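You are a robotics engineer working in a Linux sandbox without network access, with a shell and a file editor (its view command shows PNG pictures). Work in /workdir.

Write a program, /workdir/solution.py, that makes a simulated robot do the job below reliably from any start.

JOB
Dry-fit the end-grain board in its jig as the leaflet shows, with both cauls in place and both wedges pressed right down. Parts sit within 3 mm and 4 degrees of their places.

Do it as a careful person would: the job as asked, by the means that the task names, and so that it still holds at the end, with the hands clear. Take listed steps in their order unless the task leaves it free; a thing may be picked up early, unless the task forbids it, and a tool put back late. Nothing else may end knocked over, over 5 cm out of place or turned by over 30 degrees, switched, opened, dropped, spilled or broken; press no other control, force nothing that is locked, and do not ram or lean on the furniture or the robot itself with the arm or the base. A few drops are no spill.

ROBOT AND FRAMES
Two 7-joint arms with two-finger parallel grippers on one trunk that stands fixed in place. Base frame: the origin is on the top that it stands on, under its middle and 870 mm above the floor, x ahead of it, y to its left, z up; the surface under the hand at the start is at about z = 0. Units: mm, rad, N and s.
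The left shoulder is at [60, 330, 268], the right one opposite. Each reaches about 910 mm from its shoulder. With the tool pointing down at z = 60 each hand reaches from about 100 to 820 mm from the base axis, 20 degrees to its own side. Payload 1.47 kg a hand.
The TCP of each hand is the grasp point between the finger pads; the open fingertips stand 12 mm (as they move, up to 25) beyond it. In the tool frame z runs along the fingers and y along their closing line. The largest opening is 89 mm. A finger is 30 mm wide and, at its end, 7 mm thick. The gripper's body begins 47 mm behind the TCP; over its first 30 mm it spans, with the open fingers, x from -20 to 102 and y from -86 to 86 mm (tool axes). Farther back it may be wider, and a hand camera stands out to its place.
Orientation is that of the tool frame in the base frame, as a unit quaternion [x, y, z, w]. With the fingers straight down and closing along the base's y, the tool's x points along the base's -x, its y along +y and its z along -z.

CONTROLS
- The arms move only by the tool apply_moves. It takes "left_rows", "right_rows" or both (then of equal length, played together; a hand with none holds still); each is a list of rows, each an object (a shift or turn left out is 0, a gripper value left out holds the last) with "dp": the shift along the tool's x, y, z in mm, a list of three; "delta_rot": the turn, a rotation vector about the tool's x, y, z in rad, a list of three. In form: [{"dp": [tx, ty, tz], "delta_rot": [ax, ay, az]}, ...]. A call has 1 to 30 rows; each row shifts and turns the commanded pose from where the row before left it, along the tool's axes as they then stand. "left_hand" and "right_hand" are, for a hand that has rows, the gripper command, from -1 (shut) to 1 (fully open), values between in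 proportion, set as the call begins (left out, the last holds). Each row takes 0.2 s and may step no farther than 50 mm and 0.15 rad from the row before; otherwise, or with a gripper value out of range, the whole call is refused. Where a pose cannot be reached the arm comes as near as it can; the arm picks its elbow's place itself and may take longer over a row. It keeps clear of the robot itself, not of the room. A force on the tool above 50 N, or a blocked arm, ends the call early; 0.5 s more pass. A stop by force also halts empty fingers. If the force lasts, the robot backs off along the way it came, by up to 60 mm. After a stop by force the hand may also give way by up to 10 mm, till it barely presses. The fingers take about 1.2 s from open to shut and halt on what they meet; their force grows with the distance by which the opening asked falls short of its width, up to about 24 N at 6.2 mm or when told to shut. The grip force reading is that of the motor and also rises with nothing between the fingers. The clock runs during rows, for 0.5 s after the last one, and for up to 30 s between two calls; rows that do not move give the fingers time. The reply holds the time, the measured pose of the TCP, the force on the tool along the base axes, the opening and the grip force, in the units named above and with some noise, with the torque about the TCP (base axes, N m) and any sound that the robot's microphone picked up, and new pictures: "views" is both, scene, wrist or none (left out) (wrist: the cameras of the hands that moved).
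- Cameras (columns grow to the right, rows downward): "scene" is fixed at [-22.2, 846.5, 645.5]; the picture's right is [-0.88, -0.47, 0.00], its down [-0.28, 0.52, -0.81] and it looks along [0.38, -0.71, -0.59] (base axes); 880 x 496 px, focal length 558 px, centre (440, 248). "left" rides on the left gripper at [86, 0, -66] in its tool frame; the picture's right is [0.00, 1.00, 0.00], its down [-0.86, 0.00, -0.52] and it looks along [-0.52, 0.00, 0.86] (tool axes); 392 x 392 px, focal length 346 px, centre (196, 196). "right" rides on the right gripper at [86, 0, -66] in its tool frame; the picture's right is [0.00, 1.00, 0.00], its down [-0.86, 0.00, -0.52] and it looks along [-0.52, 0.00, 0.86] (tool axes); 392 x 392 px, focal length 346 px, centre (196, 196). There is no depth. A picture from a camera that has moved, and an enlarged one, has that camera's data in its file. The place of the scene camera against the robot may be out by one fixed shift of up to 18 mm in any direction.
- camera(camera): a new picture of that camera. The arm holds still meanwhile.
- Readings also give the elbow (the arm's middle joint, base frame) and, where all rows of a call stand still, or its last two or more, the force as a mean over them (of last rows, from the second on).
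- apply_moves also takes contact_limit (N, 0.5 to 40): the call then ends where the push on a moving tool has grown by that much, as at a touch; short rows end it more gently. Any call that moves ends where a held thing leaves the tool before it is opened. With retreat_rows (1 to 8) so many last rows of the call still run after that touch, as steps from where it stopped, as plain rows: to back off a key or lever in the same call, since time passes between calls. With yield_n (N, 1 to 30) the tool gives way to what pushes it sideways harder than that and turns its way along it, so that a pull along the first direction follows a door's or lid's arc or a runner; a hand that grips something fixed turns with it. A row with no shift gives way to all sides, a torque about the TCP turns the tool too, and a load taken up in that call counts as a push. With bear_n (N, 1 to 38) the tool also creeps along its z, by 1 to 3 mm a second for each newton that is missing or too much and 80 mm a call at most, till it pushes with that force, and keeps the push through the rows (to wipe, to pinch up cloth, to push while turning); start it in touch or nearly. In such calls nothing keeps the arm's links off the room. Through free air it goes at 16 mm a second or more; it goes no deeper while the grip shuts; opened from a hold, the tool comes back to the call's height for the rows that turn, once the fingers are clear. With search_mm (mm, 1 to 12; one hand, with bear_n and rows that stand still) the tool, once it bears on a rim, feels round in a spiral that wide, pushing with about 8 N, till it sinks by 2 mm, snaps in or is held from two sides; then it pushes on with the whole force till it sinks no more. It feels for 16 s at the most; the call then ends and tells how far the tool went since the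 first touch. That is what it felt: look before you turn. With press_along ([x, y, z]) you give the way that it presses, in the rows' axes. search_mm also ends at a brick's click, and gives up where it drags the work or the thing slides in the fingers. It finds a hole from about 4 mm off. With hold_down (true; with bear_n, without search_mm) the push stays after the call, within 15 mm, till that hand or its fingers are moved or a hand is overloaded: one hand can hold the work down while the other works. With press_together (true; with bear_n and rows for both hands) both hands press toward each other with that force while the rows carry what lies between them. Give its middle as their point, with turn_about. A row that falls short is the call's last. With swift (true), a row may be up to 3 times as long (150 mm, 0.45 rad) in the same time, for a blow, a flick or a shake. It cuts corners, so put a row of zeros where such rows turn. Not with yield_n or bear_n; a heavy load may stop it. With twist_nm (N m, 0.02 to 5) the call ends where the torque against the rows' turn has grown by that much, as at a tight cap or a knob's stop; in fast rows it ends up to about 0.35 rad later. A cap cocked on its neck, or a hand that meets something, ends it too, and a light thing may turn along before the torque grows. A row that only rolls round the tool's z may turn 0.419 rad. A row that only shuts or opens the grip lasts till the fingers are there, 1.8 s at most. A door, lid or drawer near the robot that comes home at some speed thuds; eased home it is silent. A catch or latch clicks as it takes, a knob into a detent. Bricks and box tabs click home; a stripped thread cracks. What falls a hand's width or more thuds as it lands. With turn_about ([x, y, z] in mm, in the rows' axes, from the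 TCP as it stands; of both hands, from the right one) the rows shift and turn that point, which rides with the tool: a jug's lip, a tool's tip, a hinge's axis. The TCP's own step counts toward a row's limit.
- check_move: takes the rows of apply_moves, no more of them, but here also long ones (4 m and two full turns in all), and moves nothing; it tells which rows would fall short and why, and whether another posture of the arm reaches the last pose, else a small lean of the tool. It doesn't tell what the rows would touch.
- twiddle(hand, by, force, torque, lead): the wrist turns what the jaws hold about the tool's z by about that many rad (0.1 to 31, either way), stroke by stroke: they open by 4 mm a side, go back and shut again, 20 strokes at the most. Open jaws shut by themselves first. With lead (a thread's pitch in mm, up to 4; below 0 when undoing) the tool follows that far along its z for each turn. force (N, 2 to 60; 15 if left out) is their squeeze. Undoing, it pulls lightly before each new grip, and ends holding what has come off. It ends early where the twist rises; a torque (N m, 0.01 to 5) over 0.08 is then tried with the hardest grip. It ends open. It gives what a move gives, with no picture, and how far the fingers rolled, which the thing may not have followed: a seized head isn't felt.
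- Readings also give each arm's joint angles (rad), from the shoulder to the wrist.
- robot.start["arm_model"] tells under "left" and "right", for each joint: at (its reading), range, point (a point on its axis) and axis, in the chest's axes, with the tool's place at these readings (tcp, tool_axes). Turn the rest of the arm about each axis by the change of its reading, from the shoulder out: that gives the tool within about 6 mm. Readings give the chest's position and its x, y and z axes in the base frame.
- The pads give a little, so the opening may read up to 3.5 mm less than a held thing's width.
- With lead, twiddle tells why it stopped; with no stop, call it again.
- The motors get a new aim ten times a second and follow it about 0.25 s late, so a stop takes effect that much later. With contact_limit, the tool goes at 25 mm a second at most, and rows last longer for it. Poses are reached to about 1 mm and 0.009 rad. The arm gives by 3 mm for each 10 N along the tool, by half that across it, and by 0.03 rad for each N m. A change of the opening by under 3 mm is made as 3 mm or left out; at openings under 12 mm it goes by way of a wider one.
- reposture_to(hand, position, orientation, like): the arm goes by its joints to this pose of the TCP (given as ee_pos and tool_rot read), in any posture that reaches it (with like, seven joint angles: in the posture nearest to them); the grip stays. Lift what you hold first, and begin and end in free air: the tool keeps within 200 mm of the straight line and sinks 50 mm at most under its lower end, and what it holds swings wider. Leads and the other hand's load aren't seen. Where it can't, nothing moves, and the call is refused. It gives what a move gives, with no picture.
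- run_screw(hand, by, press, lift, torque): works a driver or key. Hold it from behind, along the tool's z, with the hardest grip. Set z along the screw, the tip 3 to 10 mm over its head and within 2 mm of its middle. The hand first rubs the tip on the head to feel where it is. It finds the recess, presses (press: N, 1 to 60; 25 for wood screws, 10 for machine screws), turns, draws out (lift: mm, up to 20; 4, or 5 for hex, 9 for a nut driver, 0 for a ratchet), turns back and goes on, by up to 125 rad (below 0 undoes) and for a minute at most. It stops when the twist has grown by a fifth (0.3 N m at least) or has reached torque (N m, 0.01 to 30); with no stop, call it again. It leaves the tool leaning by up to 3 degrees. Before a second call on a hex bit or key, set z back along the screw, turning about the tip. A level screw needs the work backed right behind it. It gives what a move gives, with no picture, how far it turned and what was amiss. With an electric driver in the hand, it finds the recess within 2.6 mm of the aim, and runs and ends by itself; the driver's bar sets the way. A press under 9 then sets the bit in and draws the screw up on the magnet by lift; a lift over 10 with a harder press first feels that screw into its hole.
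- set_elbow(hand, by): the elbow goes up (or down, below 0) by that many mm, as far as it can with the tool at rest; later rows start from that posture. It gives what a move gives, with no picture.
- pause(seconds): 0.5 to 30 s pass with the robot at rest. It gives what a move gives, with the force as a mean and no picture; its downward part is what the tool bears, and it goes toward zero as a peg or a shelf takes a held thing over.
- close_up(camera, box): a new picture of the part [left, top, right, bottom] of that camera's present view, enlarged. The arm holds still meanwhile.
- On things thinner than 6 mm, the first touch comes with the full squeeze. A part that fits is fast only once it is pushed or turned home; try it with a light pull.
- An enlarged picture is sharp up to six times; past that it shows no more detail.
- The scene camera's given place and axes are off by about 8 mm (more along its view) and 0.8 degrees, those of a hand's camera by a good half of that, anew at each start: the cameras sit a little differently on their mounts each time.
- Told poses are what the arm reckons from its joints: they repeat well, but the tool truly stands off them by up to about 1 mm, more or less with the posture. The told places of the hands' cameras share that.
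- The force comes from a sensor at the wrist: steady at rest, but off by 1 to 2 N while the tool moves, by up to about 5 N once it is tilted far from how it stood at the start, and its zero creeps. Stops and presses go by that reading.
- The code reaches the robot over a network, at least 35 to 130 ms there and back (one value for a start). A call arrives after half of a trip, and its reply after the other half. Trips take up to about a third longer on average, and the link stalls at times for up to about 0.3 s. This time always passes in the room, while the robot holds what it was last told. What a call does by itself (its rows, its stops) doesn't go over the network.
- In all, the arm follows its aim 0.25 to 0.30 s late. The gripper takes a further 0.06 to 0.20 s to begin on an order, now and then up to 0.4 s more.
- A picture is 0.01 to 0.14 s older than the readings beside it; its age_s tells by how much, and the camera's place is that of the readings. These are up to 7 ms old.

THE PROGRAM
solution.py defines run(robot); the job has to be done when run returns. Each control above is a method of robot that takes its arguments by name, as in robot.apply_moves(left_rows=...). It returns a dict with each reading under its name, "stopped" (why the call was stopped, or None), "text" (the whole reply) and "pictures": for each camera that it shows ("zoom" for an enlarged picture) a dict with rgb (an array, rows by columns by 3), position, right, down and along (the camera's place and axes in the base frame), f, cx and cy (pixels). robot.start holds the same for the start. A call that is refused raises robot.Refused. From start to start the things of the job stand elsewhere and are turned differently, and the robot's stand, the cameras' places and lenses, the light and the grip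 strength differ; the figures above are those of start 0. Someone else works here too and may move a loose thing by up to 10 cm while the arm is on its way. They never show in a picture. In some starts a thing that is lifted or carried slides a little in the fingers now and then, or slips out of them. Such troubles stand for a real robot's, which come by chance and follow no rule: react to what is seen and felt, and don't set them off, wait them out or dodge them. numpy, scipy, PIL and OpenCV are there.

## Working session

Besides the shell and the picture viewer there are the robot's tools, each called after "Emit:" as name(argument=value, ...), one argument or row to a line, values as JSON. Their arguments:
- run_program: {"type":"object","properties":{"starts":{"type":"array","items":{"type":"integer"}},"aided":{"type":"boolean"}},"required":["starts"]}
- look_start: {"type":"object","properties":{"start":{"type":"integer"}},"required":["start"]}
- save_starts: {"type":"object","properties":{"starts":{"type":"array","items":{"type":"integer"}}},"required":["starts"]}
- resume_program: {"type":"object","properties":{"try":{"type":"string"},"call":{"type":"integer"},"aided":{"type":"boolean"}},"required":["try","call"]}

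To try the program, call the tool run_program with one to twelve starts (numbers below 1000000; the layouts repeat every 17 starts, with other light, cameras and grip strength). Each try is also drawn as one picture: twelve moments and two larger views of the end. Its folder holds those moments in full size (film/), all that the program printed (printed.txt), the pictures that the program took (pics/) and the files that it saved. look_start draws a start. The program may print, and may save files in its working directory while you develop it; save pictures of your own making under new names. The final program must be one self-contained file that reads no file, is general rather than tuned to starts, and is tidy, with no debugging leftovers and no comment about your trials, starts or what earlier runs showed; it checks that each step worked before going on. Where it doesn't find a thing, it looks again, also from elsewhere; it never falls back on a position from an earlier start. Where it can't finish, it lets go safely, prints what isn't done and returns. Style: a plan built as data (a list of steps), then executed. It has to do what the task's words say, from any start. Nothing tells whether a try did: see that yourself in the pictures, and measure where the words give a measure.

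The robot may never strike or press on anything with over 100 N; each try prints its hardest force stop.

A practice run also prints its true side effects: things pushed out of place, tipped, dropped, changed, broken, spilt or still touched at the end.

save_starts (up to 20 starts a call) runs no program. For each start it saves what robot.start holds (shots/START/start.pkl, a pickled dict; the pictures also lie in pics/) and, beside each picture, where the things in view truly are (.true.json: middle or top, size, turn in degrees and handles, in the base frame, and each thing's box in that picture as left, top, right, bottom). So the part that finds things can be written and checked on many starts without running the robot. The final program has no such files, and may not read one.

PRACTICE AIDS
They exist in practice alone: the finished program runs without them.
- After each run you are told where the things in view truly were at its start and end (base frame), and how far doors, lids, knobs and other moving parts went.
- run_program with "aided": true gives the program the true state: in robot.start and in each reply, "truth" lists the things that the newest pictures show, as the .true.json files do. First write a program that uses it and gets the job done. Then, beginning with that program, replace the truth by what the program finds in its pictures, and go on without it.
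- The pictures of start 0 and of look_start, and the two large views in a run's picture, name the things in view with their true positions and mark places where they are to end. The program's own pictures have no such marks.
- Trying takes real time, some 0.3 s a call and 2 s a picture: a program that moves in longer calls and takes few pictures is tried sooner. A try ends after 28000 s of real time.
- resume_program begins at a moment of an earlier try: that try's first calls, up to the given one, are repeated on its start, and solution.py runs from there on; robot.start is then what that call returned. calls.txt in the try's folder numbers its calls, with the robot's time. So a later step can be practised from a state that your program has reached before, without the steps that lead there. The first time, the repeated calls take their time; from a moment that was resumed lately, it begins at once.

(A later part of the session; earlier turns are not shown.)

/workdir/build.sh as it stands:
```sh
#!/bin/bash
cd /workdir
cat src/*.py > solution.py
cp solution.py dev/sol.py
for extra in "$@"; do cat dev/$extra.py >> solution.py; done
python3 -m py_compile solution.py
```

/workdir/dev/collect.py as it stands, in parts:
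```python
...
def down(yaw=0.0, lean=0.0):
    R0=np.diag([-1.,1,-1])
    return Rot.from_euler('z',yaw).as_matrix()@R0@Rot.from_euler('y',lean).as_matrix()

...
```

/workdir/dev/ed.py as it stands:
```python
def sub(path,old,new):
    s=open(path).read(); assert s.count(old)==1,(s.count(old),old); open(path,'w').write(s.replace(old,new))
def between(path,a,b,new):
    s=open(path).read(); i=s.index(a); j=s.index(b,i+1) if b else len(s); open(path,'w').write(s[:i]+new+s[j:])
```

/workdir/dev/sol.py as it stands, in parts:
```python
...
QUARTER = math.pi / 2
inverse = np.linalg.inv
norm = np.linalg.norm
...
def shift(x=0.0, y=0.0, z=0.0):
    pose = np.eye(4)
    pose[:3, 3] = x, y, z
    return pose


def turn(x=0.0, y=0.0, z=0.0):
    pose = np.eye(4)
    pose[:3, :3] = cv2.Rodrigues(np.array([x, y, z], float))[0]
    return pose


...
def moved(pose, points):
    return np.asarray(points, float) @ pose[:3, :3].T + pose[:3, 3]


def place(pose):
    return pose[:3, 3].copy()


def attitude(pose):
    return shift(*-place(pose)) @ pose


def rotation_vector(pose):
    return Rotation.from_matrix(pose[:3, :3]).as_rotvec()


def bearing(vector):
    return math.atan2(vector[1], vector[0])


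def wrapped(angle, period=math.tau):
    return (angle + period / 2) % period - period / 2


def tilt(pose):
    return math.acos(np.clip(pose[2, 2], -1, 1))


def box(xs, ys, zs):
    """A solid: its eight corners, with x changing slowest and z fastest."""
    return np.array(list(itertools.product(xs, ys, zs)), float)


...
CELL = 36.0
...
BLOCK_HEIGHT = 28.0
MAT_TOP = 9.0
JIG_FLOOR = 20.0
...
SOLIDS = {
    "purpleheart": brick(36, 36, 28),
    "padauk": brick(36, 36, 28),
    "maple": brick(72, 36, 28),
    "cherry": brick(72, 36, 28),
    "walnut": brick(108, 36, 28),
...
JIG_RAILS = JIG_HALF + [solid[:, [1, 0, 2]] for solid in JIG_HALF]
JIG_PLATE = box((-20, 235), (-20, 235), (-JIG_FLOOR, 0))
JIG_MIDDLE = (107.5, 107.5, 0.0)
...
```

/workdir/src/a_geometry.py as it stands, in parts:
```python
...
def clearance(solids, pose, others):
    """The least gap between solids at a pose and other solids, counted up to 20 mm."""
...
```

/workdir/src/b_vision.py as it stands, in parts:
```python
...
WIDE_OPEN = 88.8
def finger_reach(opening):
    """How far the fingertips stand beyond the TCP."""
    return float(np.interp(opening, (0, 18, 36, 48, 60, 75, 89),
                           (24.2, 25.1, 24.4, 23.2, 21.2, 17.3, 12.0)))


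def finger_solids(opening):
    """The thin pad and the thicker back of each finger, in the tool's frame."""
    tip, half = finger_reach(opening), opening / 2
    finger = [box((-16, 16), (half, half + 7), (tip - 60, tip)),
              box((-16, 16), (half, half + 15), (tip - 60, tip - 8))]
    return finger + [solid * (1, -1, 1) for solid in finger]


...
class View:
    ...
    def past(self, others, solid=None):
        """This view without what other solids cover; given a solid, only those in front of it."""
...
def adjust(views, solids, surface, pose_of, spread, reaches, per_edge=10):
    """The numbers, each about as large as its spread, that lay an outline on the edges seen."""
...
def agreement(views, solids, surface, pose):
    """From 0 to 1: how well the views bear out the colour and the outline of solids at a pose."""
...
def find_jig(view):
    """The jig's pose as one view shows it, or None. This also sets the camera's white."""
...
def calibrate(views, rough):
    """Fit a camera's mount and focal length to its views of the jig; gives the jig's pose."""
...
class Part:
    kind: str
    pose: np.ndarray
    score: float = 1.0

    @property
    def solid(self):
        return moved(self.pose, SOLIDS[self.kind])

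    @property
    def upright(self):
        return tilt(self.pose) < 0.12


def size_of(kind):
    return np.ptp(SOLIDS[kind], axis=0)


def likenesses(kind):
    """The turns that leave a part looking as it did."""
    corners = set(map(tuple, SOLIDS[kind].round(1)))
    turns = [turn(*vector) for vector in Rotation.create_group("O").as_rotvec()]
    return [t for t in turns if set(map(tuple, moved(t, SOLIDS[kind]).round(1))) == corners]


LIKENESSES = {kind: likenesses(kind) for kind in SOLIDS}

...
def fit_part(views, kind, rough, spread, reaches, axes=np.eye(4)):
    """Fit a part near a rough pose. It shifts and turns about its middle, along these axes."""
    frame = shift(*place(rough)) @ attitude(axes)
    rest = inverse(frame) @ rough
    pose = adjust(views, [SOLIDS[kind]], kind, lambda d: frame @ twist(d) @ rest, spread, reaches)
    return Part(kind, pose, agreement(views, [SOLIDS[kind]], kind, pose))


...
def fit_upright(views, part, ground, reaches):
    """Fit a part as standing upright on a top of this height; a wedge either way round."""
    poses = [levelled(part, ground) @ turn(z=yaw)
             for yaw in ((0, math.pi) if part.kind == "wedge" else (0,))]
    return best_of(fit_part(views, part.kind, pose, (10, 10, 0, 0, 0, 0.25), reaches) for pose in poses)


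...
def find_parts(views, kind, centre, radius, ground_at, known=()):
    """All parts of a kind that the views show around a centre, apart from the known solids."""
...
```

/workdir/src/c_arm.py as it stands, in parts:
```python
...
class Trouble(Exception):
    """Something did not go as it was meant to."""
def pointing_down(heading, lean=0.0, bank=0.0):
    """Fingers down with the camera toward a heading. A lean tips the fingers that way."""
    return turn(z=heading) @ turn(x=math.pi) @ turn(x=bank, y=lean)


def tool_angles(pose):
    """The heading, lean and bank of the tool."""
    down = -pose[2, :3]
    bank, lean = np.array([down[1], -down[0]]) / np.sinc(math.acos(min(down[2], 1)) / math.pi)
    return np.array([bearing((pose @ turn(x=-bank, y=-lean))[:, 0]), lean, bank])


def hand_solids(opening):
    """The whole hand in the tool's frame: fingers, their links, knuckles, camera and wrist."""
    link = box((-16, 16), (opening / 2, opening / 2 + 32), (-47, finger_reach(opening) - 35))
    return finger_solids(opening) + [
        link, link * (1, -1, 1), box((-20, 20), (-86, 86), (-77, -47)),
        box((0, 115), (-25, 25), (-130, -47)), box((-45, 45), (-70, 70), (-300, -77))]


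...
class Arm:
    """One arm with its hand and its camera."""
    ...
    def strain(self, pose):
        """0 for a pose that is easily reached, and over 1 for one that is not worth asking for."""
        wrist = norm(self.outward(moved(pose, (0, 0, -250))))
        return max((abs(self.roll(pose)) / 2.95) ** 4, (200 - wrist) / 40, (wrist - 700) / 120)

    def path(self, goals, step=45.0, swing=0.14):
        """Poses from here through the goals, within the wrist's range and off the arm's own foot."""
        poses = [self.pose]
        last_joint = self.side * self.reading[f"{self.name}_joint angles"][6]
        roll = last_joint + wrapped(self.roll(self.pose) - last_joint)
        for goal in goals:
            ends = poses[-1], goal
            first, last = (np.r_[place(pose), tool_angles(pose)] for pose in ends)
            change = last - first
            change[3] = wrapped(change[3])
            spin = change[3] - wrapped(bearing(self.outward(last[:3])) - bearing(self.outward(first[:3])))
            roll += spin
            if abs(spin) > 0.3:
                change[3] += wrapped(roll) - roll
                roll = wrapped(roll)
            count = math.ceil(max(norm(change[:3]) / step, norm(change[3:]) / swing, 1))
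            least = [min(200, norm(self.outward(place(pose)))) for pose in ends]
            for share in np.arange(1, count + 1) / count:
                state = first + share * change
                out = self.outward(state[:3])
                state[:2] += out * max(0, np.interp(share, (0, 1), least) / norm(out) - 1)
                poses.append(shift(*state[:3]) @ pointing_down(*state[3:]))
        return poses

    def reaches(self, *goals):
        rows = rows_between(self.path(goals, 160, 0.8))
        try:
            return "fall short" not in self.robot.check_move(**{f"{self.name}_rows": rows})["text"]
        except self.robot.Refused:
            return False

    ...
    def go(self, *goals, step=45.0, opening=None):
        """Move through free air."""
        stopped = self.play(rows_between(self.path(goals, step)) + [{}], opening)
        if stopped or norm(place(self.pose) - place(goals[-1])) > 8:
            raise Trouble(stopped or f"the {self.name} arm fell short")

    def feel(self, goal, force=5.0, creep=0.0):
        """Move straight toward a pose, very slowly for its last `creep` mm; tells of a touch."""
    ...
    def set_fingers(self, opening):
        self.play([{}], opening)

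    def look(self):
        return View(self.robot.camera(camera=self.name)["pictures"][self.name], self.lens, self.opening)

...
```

```bash
cd /workdir && PYTHONPATH=dev python3 - <<'E'
from ed import *
sub('src/c_arm.py','''    def path(self, goals, step=45.0, swing=0.14):
        """Poses from here through the goals, within the wrist's range and off the arm's own foot."""
        poses = [self.pose]
        last_joint = self.side * self.reading[f"{self.name}_joint angles"][6]
        roll = last_joint + wrapped(self.roll(self.pose) - last_joint)
''','''    def path(self, goals, step=45.0, swing=0.14, start=None):
        """Poses that lead through the goals, within the wrist's range and off the arm's own foot."""
        poses = [self.pose if start is None else start]
        last_joint = self.side * self.reading[f"{self.name}_joint angles"][6] if start is None else 0
        roll = last_joint + wrapped(self.roll(poses[0]) - last_joint)
''')
sub('src/b_vision.py','''    turns = [turn(*vector) for vector in Rotation.create_group("O").as_rotvec()]
    return [t for t in turns if''','''    return [t for t in SQUARE_TURNS if''')
sub('src/b_vision.py','''LIKENESSES = {kind''','''SQUARE_TURNS = [turn(*vector) for vector in Rotation.create_group("O").as_rotvec()]
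LIKENESSES = {kind''')
sub('src/b_vision.py','''    score: float = 1.0
''','''    score: float = 1.0
    seen_near: bool = False
''')
E
cat > src/d_bench.py <<'E'
# ---------------------------------------------------------------- knowing the bench

# Ways to look at a spot, as (wrist roll, lean); the first three that can be reached are used.
SCAN_ANGLES = [(-1.1, 0.2), (0, 0.4), (1.1, 0.2), (0.5, -0.1), (-0.5, -0.1), (2, 0.2), (-2, 0.2), (0, 0.7)]
# Views of the jig that calibrate a camera, as (spot in the jig, distance, heading, lean).
CALIBRATION_VIEWS = [(JIG_MIDDLE, 380, -2.97, 0.1), (JIG_MIDDLE, 380, -0.17, 0.35),
                     (JIG_MIDDLE, 300, 1.4, 0.1), ((197, 87, 0), 190, 0, 0)]
FAR, NEAR = 450, 290


class Bench:
    """Where everything is, and the arm that is at work among it."""

    def __init__(self, robot):
        self.arms = [Arm(robot, "right"), Arm(robot, "left")]
        self.arm = None
        self.loose = []
        self.fitted = {}

    def use(self, arm):
        """Only one arm works at a time, while the other waits at its side."""
        if self.arm not in (None, arm):
            self.travel(self.arm.rest)
        self.arm = arm
        return arm

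    def arm_for(self, spot):
        right, left = self.arms
        return left if spot[1] > moved(left.jig, JIG_MIDDLE)[1] else right

    def solids(self, arm, but=None):
        """The jig and every part, in the frame in which an arm sees them."""
        fitted = [moved(pose, SOLIDS[step.kind]) for step, pose in self.fitted.items() if step is not but]
        return [*moved(arm.jig, [JIG_PLATE, *JIG_RAILS, *fitted]),
                *(part.solid for part in self.loose if part is not but)]

    def obstacles(self, arm, but=None, ground=MAT_TOP):
        top = box((0, 900), (-900, 900), (ground - 50, ground))
        return [*self.solids(arm, but), moved(arm.jig, LEAFLET), top]

    def in_jig(self, spot):
        inside = moved(inverse(self.arm.jig), (*spot[:2], JIG_FLOOR)) - JIG_MIDDLE
        return np.abs(inside).max() < np.ptp(JIG_PLATE[:, 0]) / 2

    def ground_at(self, spot):
        return JIG_FLOOR if self.in_jig(spot) else MAT_TOP

    def route(self, arm, start, goal, load=(), but=None):
        """Waypoints up from one pose, over the parts and clear of the leaflet, to above another."""
        solids = [*hand_solids(CELL), *load]
        top = np.max(self.solids(arm, but), axis=(0, 1))[2] + 10

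        def lack(pose):
            return max(0, top - moved(pose, solids)[..., 2].min())

        ends = [shift(z=lack(pose)) @ pose for pose in (start, goal)]
        between = arm.path(ends[1:], start=ends[0])
        ends = [shift(z=max(map(lack, between))) @ pose for pose in ends]
        gaps = [clearance(solids, pose, [moved(arm.jig, LEAFLET)]) for pose in between]
        if min(gaps) >= min(gaps[0], gaps[-1], 10):
            return ends
        pulls = [JIG_MIDDLE[0] - (inverse(arm.jig) @ pose)[0, 3] for pose in ends]
        return [ends[0], *(shift(*arm.jig[:3, 0] * max(0, pull)) @ pose for pull, pose in zip(pulls, ends)),
                ends[1]]

    def travel(self, goal, opening=WIDE_OPEN):
        rise, *rest = self.route(self.arm, self.arm.pose, goal)
        if rise[2, 3] > self.arm.pose[2, 3] + 8:
            self.arm.go(rise)
        self.arm.go(*rest, goal, opening=opening)

    def can_visit(self, pose):
        arm = self.arm
        return (arm.strain(pose) < 1 and clearance(hand_solids(WIDE_OPEN), pose, self.obstacles(arm)) > 8
                and arm.reaches(*self.route(arm, arm.pose, pose), pose))

    def spread_arms(self):
        for arm in reversed(self.arms):
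            x, y, z = place(arm.pose)
            arm.go(shift(x - 30, y, max(z, 350)) @ attitude(arm.pose), shift(z=50) @ arm.rest)

    def sight_jig(self, arm):
        """Find the jig with an arm's camera, and calibrate that camera on it."""
        self.use(arm)
        for spot in ((310, 0, 0), (310, -150, 0), (310, 150, 0), (250, 0, 0)):
            arm.go(arm.viewpoint(np.add(spot, (0, 0, JIG_FLOOR)), 480, -arm.side * QUARTER, 0.545))
            views = [arm.look()]
            rough = find_jig(views[0])
            if rough is None:
                continue
            for point, distance, heading, lean in CALIBRATION_VIEWS:
                arm.go(arm.viewpoint(moved(rough, point), distance, arm.side * heading, lean))
                views.append(arm.look())
            arm.jig = calibrate(views, rough)
            if agreement(views, JIG_RAILS, "rail", arm.jig) > 0.4:
                return
        raise Trouble("the jig was not found")

    def views_of(self, spot, distance):
        arm, views = self.arm, []
        spot = np.array([*spot[:2], JIG_FLOOR])
        for roll, lean in SCAN_ANGLES:
            pose = arm.viewpoint(spot, distance, bearing(arm.outward(spot)) + arm.side * roll, lean)
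            if len(views) < 3 and self.can_visit(pose):
                self.travel(pose)
                views.append(arm.look())
        if not views:
            raise Trouble("there is no view of a place")
        return views

    def scan(self, spot, distance):
        """Look at the bench around a spot from several sides, and renew what is known of it."""
        views, radius = self.views_of(spot, distance), distance // 2
        self.loose = [part for part in self.loose
                      if np.abs(place(part.pose)[:2] - spot[:2]).max() > 0.7 * radius]
        known = self.solids(self.arm)[1 + len(JIG_RAILS):]
        found = [part for kind in SOLIDS for part in find_parts(views, kind, spot, radius, self.ground_at, known)]
        for part in sorted(found, key=lambda part: -part.score):
            part.seen_near = distance == NEAR
            if clearance([SOLIDS[part.kind]], part.pose, self.solids(self.arm)) > -8:
                self.loose.append(part)
        return views

    def mat_of(self, arm):
        return moved(arm.jig, JIG_MIDDLE) + (0, arm.side * 300, 0)

    def survey(self):
        self.spread_arms()
        for arm in self.arms:
            self.sight_jig(arm)
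            self.scan(self.mat_of(arm), FAR)

    def resight(self, view, load=()):
        """Correct the jig's pose by what a near view shows of its rails."""
        arm = self.arm
        bare = view.past([*self.solids(arm)[1 + len(JIG_RAILS):], *load])
        bare.clear = cv2.erode(bare.clear, np.ones((13, 13), np.uint8))
        arm.jig = adjust([bare], JIG_RAILS, "rail", lambda d, jig=arm.jig: jig @ shift(*d), (1, 1), (4, 3, 2), 24)


E
cat > src/e_grips.py <<'E'
# ---------------------------------------------------------------- choosing grips

# How far the fingertips reach down a part's sides, the best first.
GRIP_DEPTHS = {"caul": (10, 8), "wedge": (16, 12, 8), "block": (16, 13, 10.5, 7)}
GRIP_LEANS = (0, -0.3, 0.3, -0.52)
GRIP_OFFSETS = (0, 7, -7, 14, -14, 26, -26, 42, -42, 72, -72)
FINGER_ROOM = 20.0
END_ROOM = 8.0
RELEASE = 5.0
HOVER = 55.0


@dataclass
class Move:
    """How a part is taken, and where it goes. The grip is the tool's pose in the part's frame."""
    arm: Arm
    part: Part
    grip: np.ndarray
    width: float
    opening: float = WIDE_OPEN
    goal: np.ndarray = None

    @property
    def pick(self):
        return self.part.pose @ self.grip

    @property
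    def load(self):
        return [moved(inverse(self.grip), SOLIDS[self.part.kind])]


def backed_off(pose, distance):
    """The pose raised as nearly straight up as it can be without moving along the closing line."""
    up = pose[2, :3] * (1, 0, 1)
    return pose @ shift(*up * distance / norm(up))


def comfortable(pose):
    _, lean, bank = tool_angles(pose)
    return -0.65 < lean < 1.15 and abs(bank) < 0.7


def takings(arm, part):
    """All ways in which an arm might take a part, each with a measure of how poor it is."""
    depths = GRIP_DEPTHS.get(part.kind, GRIP_DEPTHS["block"])
    best_offset = 14 if part.kind == "caul" else 0    # keeps one end of a caul in the camera's view
    for facing, lean in itertools.product(SQUARE_TURNS, GRIP_LEANS):
        length, width, height = size_of(part.kind) @ np.abs(facing[:3, :3])
        held = part.pose @ facing @ turn(y=lean)
        if width > WIDE_OPEN - 12 or held[2, 2] > 0 or not comfortable(held):
            continue
        awkward = 2 * abs(lean) + 4 * (1 + held[2, 2]) + 2 * max(0, arm.strain(held)) + width / 20
        for (rank, depth), offset in itertools.product(enumerate(depths), GRIP_OFFSETS):
            if abs(offset) <= max(7, length / 2 - 10):
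                grip = facing @ shift(offset, 0, depth - height / 2) @ turn(y=lean) @ shift(z=-finger_reach(width))
                yield awkward + 0.5 * rank ** 1.5 + abs(offset - best_offset) / 12, Move(arm, part, grip, width)


def jig_axis(jig, direction):
    """The jig's level axis that is nearest to a direction; it points away from a fence."""
    return jig[:3, np.abs(direction[:3] @ jig[:3, :2]).argmax()]


def plain_stations(move):
    return [move.goal @ move.grip]


def block_stations(move):
    """A block comes down with room for the inner finger, and then slides endways into line."""
    home = move.goal @ move.grip
    along, across = (jig_axis(move.arm.jig, home[:, axis]) for axis in (0, 1))
    beside = shift(*across * FINGER_ROOM) @ home
    return [shift(*along * END_ROOM) @ beside, beside]


def caul_stations(move):
    """A caul goes down its slot until the fingers are just over the board, and then up to the board."""
    home = move.goal @ move.grip
    tips = moved(inverse(move.arm.jig) @ home, finger_solids(move.width))[..., 2].min()
    against = shift(z=BLOCK_HEIGHT + 1.5 - tips) @ home
    return [shift(*jig_axis(move.arm.jig, home[:, 1]) * 4.5) @ against, against]


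def plan_move(bench, parts, places, stations_of):
    """The best way to bring one of some parts to one of the places given for each arm, or None."""
    options = []
    for part in parts:
        arm = bench.arm_for(place(part.pose))
        handicap = 2 * (1 - part.score) + 0.5 * (arm is not bench.arm)
        options += [(cost + handicap, move) for cost, move in takings(arm, part)]
    options.sort(key=lambda option: option[0])
    beyond_reach = set()
    for ease, margin in ((0.6, 3.0), (1.0, 1.0)):
        for _, move in options:
            if move.arm.strain(move.pick) > ease or not fit_fingers(bench, move, margin):
                continue
            for move.goal in goals_for(move, places(move.arm), ease):
                stations = stations_of(move)
                key = move.part, *np.round([move.pick[:3, 0], stations[0][:3, 0]], 1).ravel()
                if key in beyond_reach or not has_room(bench, move, stations):
                    continue
                if within_reach(bench, move, stations):
                    return move
                beyond_reach.add(key)
    return None


def fit_fingers(bench, move, margin):
    """Choose how far to open the fingers, if they have room around the part at all."""
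    others = bench.obstacles(move.arm, move.part, min(MAT_TOP, move.part.solid[:, 2].min()))
    if clearance(finger_solids(move.width), move.pick, others) < margin:
        return False
    for play in (10, 7, 4):
        move.opening = min(move.width + 2 * play, WIDE_OPEN)
        if all(clearance(hand_solids(move.opening), backed_off(move.pick, height), others) >= max(margin, play - 4)
               for height in (0, 15, 30, HOVER)):
            return True
    return False


def goals_for(move, places, ease):
    """The poses in which the part could be left at these places, the easiest for the arm first."""
    turns = [like for like in LIKENESSES[move.part.kind]
             if (places[0] @ like @ move.grip)[2, 2] < 0 and comfortable(places[0] @ like @ move.grip)]
    goals = [(move.arm.strain(spot @ like @ move.grip), spot @ like) for spot in places for like in turns]
    return [goal for strain, goal in sorted(goals, key=lambda option: option[0]) if strain <= ease]


def has_room(bench, move, stations):
    if stations[0][2, 2] > -0.9 and bench.in_jig(place(move.goal)):
        return False
    others = bench.obstacles(move.arm, move.part)
    return all(clearance(hand_solids(move.width + RELEASE), pose, others) > 0.5
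               and clearance(move.load, pose, others) > -2 for pose in stations)


def within_reach(bench, move, stations):
    arm, hover = move.arm, backed_off(move.pick, HOVER)
    return arm.reaches(*bench.route(arm, arm.pose, hover)[1:], move.pick,
                       *bench.route(arm, move.pick, stations[0], move.load, move.part), stations[0])


E
cat > src/f_job.py <<'E'
# ---------------------------------------------------------------- handling parts

def take(bench, move):
    """Look at a part from just above it, and grip it. Tells whether the move still stands."""
    arm, part = bench.use(move.arm), move.part
    bench.travel(backed_off(move.pick, HOVER))
    view = arm.look().past(bench.solids(arm, part), part.solid)
    if part.upright:
        seen = fit_upright([view], part, place(part.pose)[2] - size_of(part.kind)[2] / 2, (10, 7, 5, 3, 2))
    else:
        seen = fit_part([view], part.kind, part.pose, (6, 6, 1, 0.05, 0.05, 0.1), (7, 5, 3, 2))
    if seen.score < 0.45:
        raise Trouble(f"the {part.kind} is not where it was seen")
    change, part.pose = inverse(part.pose) @ seen.pose, seen.pose
    if norm(place(change)) > 6 or norm(rotation_vector(change)) > 0.2:
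        return False
    arm.go(backed_off(move.pick, 30), opening=move.opening)
    arm.set_fingers(move.opening)
    if arm.feel(move.pick) and norm(place(arm.pose) - place(move.pick)) > 3:
        raise Trouble(f"something is in the way of the fingers at the {part.kind}")
    arm.set_fingers(0)
    if abs(arm.opening - move.width + 1.5) > 4:
        arm.set_fingers(move.opening)
        raise Trouble(f"the fingers missed the {part.kind}")
    bench.loose.remove(part)
    move.grip = inverse(part.pose) @ arm.pose
    return True


def carry(bench, move, stations_of):
    """Bring the held part over its first station, and see how it now sits in the fingers."""
    arm, kind = move.arm, move.part.kind
    arm.go(*bench.route(arm, arm.pose, stations_of(move)[0], move.load), step=32)
    view = arm.look()
    held = fit_part([view], kind, view.tool @ inverse(move.grip), (5, 0.5, 5, 0.01, 0.12, 0.01),
                    (10, 7, 5, 3, 2), view.tool)
    if held.score < 0.3:
        raise Trouble(f"the {kind} does not sit well in the fingers")
    move.grip = inverse(held.pose) @ view.tool
    bench.resight(view, [held.solid])
    return stations_of(move)


def lower(move, pose, beyond=4.0, slack=6.0):
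    """Lower the held part to a pose, or a little beyond it till it touches down."""
    arm = move.arm
    arm.go(shift(z=arm.pose[2, 3] - pose[2, 3]) @ pose)
    arm.feel(shift(z=-beyond) @ pose, creep=beyond + 4)
    check_hold(move)
    if arm.pose[2, 3] > pose[2, 3] + slack:
        raise Trouble(f"something is in the way of the {move.part.kind}")


def holds(move):
    return move.arm.opening > move.width - 6


def check_hold(move):
    if not holds(move):
        raise Trouble(f"the {move.part.kind} slipped out of the fingers")


def let_go(move):
    move.arm.set_fingers(move.width + RELEASE)
    move.arm.go(backed_off(move.arm.pose, 24), step=12)


def put_block(bench, move):
    arm = move.arm
    entry, beside = carry(bench, move, block_stations)
    lower(move, entry)
    slide = (place(beside) - place(entry)) / END_ROOM
    raised = shift(z=arm.pose[2, 3] + 1 - beside[2, 3])
    arm.feel(shift(*2 * slide) @ raised @ beside, force=4, creep=END_ROOM + 2)
    check_hold(move)
    let_go(move)
    return beside @ inverse(move.grip)


def put_caul(bench, move):
    arm = move.arm
    entry, against = carry(bench, move, caul_stations)
    lower(move, entry, beyond=0, slack=3)
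    inward = -jig_axis(arm.jig, against[:, 1])
    arm.feel(shift(*2 * inward) @ against, force=9, creep=8)
    check_hold(move)
    let_go(move)
    return move.goal


def wedge_stations(move):
    outward = jig_axis(move.arm.jig, move.goal[:, 1])
    home = move.goal @ move.grip
    return [shift(*1.2 * outward) @ shift(z=18) @ home, shift(z=2) @ home]


def put_wedge(bench, move):
    arm = move.arm
    entry, home = carry(bench, move, wedge_stations)
    lower(move, entry, beyond=0, slack=2)
    arm.feel(home, force=6, creep=16)
    check_hold(move)
    pose = arm.pose @ inverse(move.grip)
    let_go(move)
    return pose


def push(bench, step, direction, beyond):
    """Push a part home along one of the jig's axes with the shut fingers."""
    arm, pose = bench.arm, bench.fitted[step]
    behind = (moved(pose, SOLIDS[step.kind]) @ direction).min() - 7 - 4
    finish = (moved(step.pose, SOLIDS[step.kind]) @ direction).min() - 7 + beyond
    middle = place(pose) + (0, 0, size_of(step.kind)[2] / 2 - 7 + finger_reach(0))
    ends = [middle + direction * (length - middle @ direction) for length in (behind, finish)]
    options = [[arm.jig @ shift(*end) @ pointing_down(bearing(direction) + quarters * QUARTER) for end in ends]
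               for quarters in (1, -1)]
    for start, goal in sorted(options, key=lambda poses: abs(arm.roll(poses[0]) - arm.roll(arm.pose))):
        room = min(clearance(hand_solids(0), pose, bench.obstacles(arm, step)) for pose in (start, goal))
        if room > 0.5 and arm.strain(start) < 1 and arm.reaches(start):
            break
    else:
        raise Trouble(f"there is no room to push the {step.kind}")
    bench.travel(shift(z=12) @ start, opening=0)
    arm.set_fingers(0)
    if arm.feel(start) and arm.pose[2, 3] > start[2, 3] + 3:
        raise Trouble(f"the fingers did not get behind the {step.kind}")
    arm.feel(goal, force=8, creep=beyond + 4)
    arm.go(arm.jig @ shift(*-3 * direction) @ inverse(arm.jig) @ arm.pose)
    bench.fitted[step] = shift(*direction * (direction @ (place(step.pose) - place(pose)))) @ pose


def inspect(bench, step):
    """See from near by how a part sits in the jig."""
    arm = bench.arm
    pose = arm.jig @ bench.fitted[step]
    options = [shift(*place(pose)) @ shift(z=85) @ pointing_down(bearing(pose[:, 0]) + quarters * QUARTER)
               for quarters in range(4)]
    options.sort(key=lambda option: abs(arm.roll(option) - arm.roll(arm.pose)))
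    viewpoint = next((option for option in options if bench.can_visit(option)), None)
    if viewpoint is None:
        raise Trouble(f"there is no view of the {step.kind}")
    bench.travel(viewpoint)
    view = arm.look()
    bare = view.past(bench.solids(arm, step), moved(pose, SOLIDS[step.kind]))
    seen = fit_part([bare], step.kind, pose, (5, 5, 0, 0, 0, 0.1), (8, 5, 3, 2))
    if seen.score < 0.3:
        del bench.fitted[step]
        raise Trouble(f"the {step.kind} is not in its place")
    bench.fitted[step] = inverse(arm.jig) @ seen.pose
    bench.resight(view)
    bench.fitted[step] = inverse(arm.jig) @ seen.pose


def offset_of(bench, step):
    return place(bench.fitted[step]) - place(step.pose)


def settle_block(bench, step):
    for _ in range(3):
        for axis in np.argsort(-offset_of(bench, step)[:2]):
            if offset_of(bench, step)[axis] > 2:
                push(bench, step, -np.eye(3)[axis], beyond=2.5)
        inspect(bench, step)
        if offset_of(bench, step)[:2].max() <= 2:
            return
    raise Trouble(f"the {step.kind} does not go home")


def settle_caul(bench, step):
    inspect(bench, step)


def settle_wedge(bench, step):
    arm = bench.arm
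    top = arm.jig @ step.pose @ shift(z=size_of("wedge")[2] / 2 + finger_reach(0))
    pose = min((top @ pointing_down(heading) for heading in (0, math.pi)), key=arm.strain)
    bench.travel(shift(z=offset_of(bench, step)[2] + 10) @ pose, opening=0)
    arm.set_fingers(0)
    arm.feel(shift(z=-3) @ pose, creep=20)
    arm.play([{}] * 15, bear_n=36)
    arm.go(shift(z=12) @ pose)
    arm.feel(shift(z=-3) @ pose, creep=20)
    arm.go(shift(z=30) @ pose)


HANDLING = {"caul": (caul_stations, put_caul, settle_caul), "wedge": (wedge_stations, put_wedge, settle_wedge),
            "block": (block_stations, put_block, settle_block)}


# ---------------------------------------------------------------- the job

@dataclass(eq=False)
class Step:
    """A part of the leaflet: its kind, and its middle and direction in the jig."""
    kind: str
    down: float
    across: float
    yaw: float = 0.0

    @property
    def pose(self):
        return shift(self.down, self.across, size_of(self.kind)[2] / 2) @ turn(z=self.yaw)


PLAN = [
    Step("purpleheart", 18, 18),
    Step("walnut", 18, 90, QUARTER),
    Step("purpleheart", 18, 162),
    Step("walnut", 90, 18),
    Step("maple", 54, 72, QUARTER),
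    Step("cherry", 108, 54),
    Step("padauk", 90, 90),
    Step("cherry", 72, 126),
    Step("maple", 126, 108, QUARTER),
    Step("walnut", 90, 162),
    Step("purpleheart", 162, 18),
    Step("walnut", 162, 90, QUARTER),
    Step("purpleheart", 162, 162),
    Step("caul", 90, 188),
    Step("caul", 188, 90, QUARTER),
    Step("wedge", 90, 206),
    Step("wedge", 206, 90, -QUARTER),
]


def do_step(bench, step):
    stations_of, put, settle = HANDLING.get(step.kind, HANDLING["block"])
    for _ in range(5):
        try:
            if step not in bench.fitted:
                parts = [part for part in bench.loose if part.kind == step.kind and (part.upright or part.seen_near)]
                move = plan_move(bench, parts, lambda arm: [arm.jig @ step.pose], stations_of)
                if move is None:
                    print("no move for", step)
                    return False
                if not take(bench, move):
                    continue
                bench.fitted[step] = inverse(move.arm.jig) @ put(bench, move)
            settle(bench, step)
            return True
        except Trouble as trouble:
            print(trouble)
            bench.scan(place(bench.arm.pose), NEAR)
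    return False


def run(robot):
    bench = Bench(robot)
    bench.survey()
    for step in PLAN:
        if not do_step(bench, step):
            break
    bench.travel(bench.arm.rest)
E
cat > dev/debug.py <<'E'


# ================= development logging (never part of the final file)
import pickle as _pk, time as _tm, sys as _sys, traceback as _tb
np.set_printoptions(suppress=True, linewidth=200, precision=1)
_S = dict(truth=[], t=0, n=0, log=[], arms=None)
def _tpose(t):
    k=[k for k in SOLIDS if k in t['name']]
    return k[0] if k else None
def _near(kind, p):
    c=[t for t in _S['truth'] if _tpose(t)==kind]
    return min(c,key=lambda t:norm(np.array(t['centre'])-p)) if c else None
def _ps(p): return f"{p.kind[:4]} {place(p.pose)} y{math.degrees(bearing(p.pose[:,0])):.1f} t{math.degrees(tilt(p.pose)):.0f} s{p.score:.2f}"
def _ts(p):
    t=_near(p.kind,place(p.pose))
    return f" | true {t['centre']} y{t['yaw']} t{t['tilt']} err {place(p.pose)-t['centre']}" if t else ''
class _Spy:
    def __init__(s,r): s.r=r; s.start=r.start; s.Refused=r.Refused; _S['truth']=r.start.get('truth',[])
    def __getattr__(s,name):
        f=getattr(s.r,name)
        def call(**kw):
            _S['n']+=1
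            try: rep=f(**kw)
            except s.r.Refused as e:
                print('   REFUSED',name,str(e)[:200]); raise
            if rep.get('truth'): _S['truth']=rep['truth']
            if name=='apply_moves':
                h='left' if 'left_rows' in kw else 'right'; _S['t']=rep['t']
                who=[fr.name for fr in _tb.extract_stack()[-5:-2]]
                print(f"   .{_S['n']} t{rep['t']:.0f} {'/'.join(w for w in who if w!='w')} {h[0]} n{len(kw[h+'_rows'])} {np.array(rep[h+'_ee_pos'])} F{np.array(rep[h+'_force'])} w{rep[h+'_grip_width']} g{rep[h+'_grip_force']} j7 {rep[h+'_joint angles'][6]}",(rep['stopped'] or '')[:110],{k:v for k,v in rep.items() if not k.startswith(('left_','right_','chest')) and k not in('t','text','stopped','pictures','truth')} or '')
            elif name=='check_move':
                if 'short' in rep['text']: print(f"   .{_S['n']} check",rep['text'][:150])
            elif name=='camera':
                _S['log'].append((_S['n'],kw['camera'],{k:v for k,v in rep['pictures'][kw['camera']].items() if k!='rgb'},rep.get('truth')))
            return rep
        return call
def _wrap(name,after=None,before=None,owner=None):
    f=getattr(owner,name) if owner else globals()[name]
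    def w(*a,**k):
        if before: before(*a,**k)
        t0=_tm.process_time(); r=f(*a,**k); _S['dt']=_tm.process_time()-t0
        if after: after(r,*a,**k)
        return r
    setattr(owner,name,w) if owner else globals().__setitem__(name,w)
def _fit(r,*a,**k):
    who=_sys._getframe(2).f_code.co_name
    if who not in('<genexpr>','identify','<listcomp>'): print(f"  @{_S['n']} {who}: {_ps(r)}{_ts(r)}")
_wrap('fit_part',_fit); _wrap('fit_upright',_fit)
def _scan(r,b,spot,d):
    print(f"  @{_S['n']} scan {np.array(spot)} {d} cpu {_S['dt']:.1f}")
    for p in b.loose:
        if np.abs(place(p.pose)[:2]-spot[:2]).max()<d/2+40: print('     ',_ps(p)+_ts(p))
_wrap('scan',_scan,owner=Bench)
_wrap('resight',lambda r,b,*a:print('  jig',place(b.arm.jig)),owner=Bench)
_wrap('sight_jig',lambda r,b,a:print('  jig',place(a.jig),round(math.degrees(bearing(a.jig[:,0])),2),place(a.lens.offset)),owner=Bench)
_wrap('plan_move',lambda m,*a:print(f"  plan cpu {_S['dt']:.1f}",m and f"{m.arm.name} {_ps(m.part)} grip {place(m.grip)} w{m.width:.0f}/{m.opening:.0f} pick {np.degrees(tool_angles(m.pick))} put {place(m.goal)} {np.degrees(tool_angles(m.goal@m.grip))}"))
def _step(b,s):
    print(f"STEP {PLAN.index(s)} {s.kind} call {_S['n']} t{_S['t']:.0f}")
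    _S['states'][_S['n']]=dict(step=PLAN.index(s),arm=b.arm.name,arms=[(a.name,a.jig,dict(a.lens.__dict__)) for a in b.arms],loose=[(p.kind,p.pose,p.score,p.seen_near) for p in b.loose],fitted=[(PLAN.index(k),v) for k,v in b.fitted.items()])
_S['states']={}
_wrap('do_step',before=_step)
_run=run
def run(robot):
    try: _run(_Spy(robot))
    finally:
        print('END t',_S['t'],'calls',_S['n'])
        _pk.dump((_S['log'],_S['states']),open('log.pkl','wb'))
E
./build.sh debug && python3 - <<'E'
import sys; sys.path.insert(0,'dev')
from sol import *
for a in [(0.3,0.2,-0.1),(3,-0.5,0.4),(-2,1.05,0),(1,0,0)]: print(tool_angles(pointing_down(*a)))
E
```

```text
[ 0.3  0.2 -0.1]
[ 3.  -0.5  0.4]
[-2.00000000e+00  1.05000000e+00 -1.48241262e-16]
[ 1.0000000e+00  0.0000000e+00 -1.2246468e-16]
```

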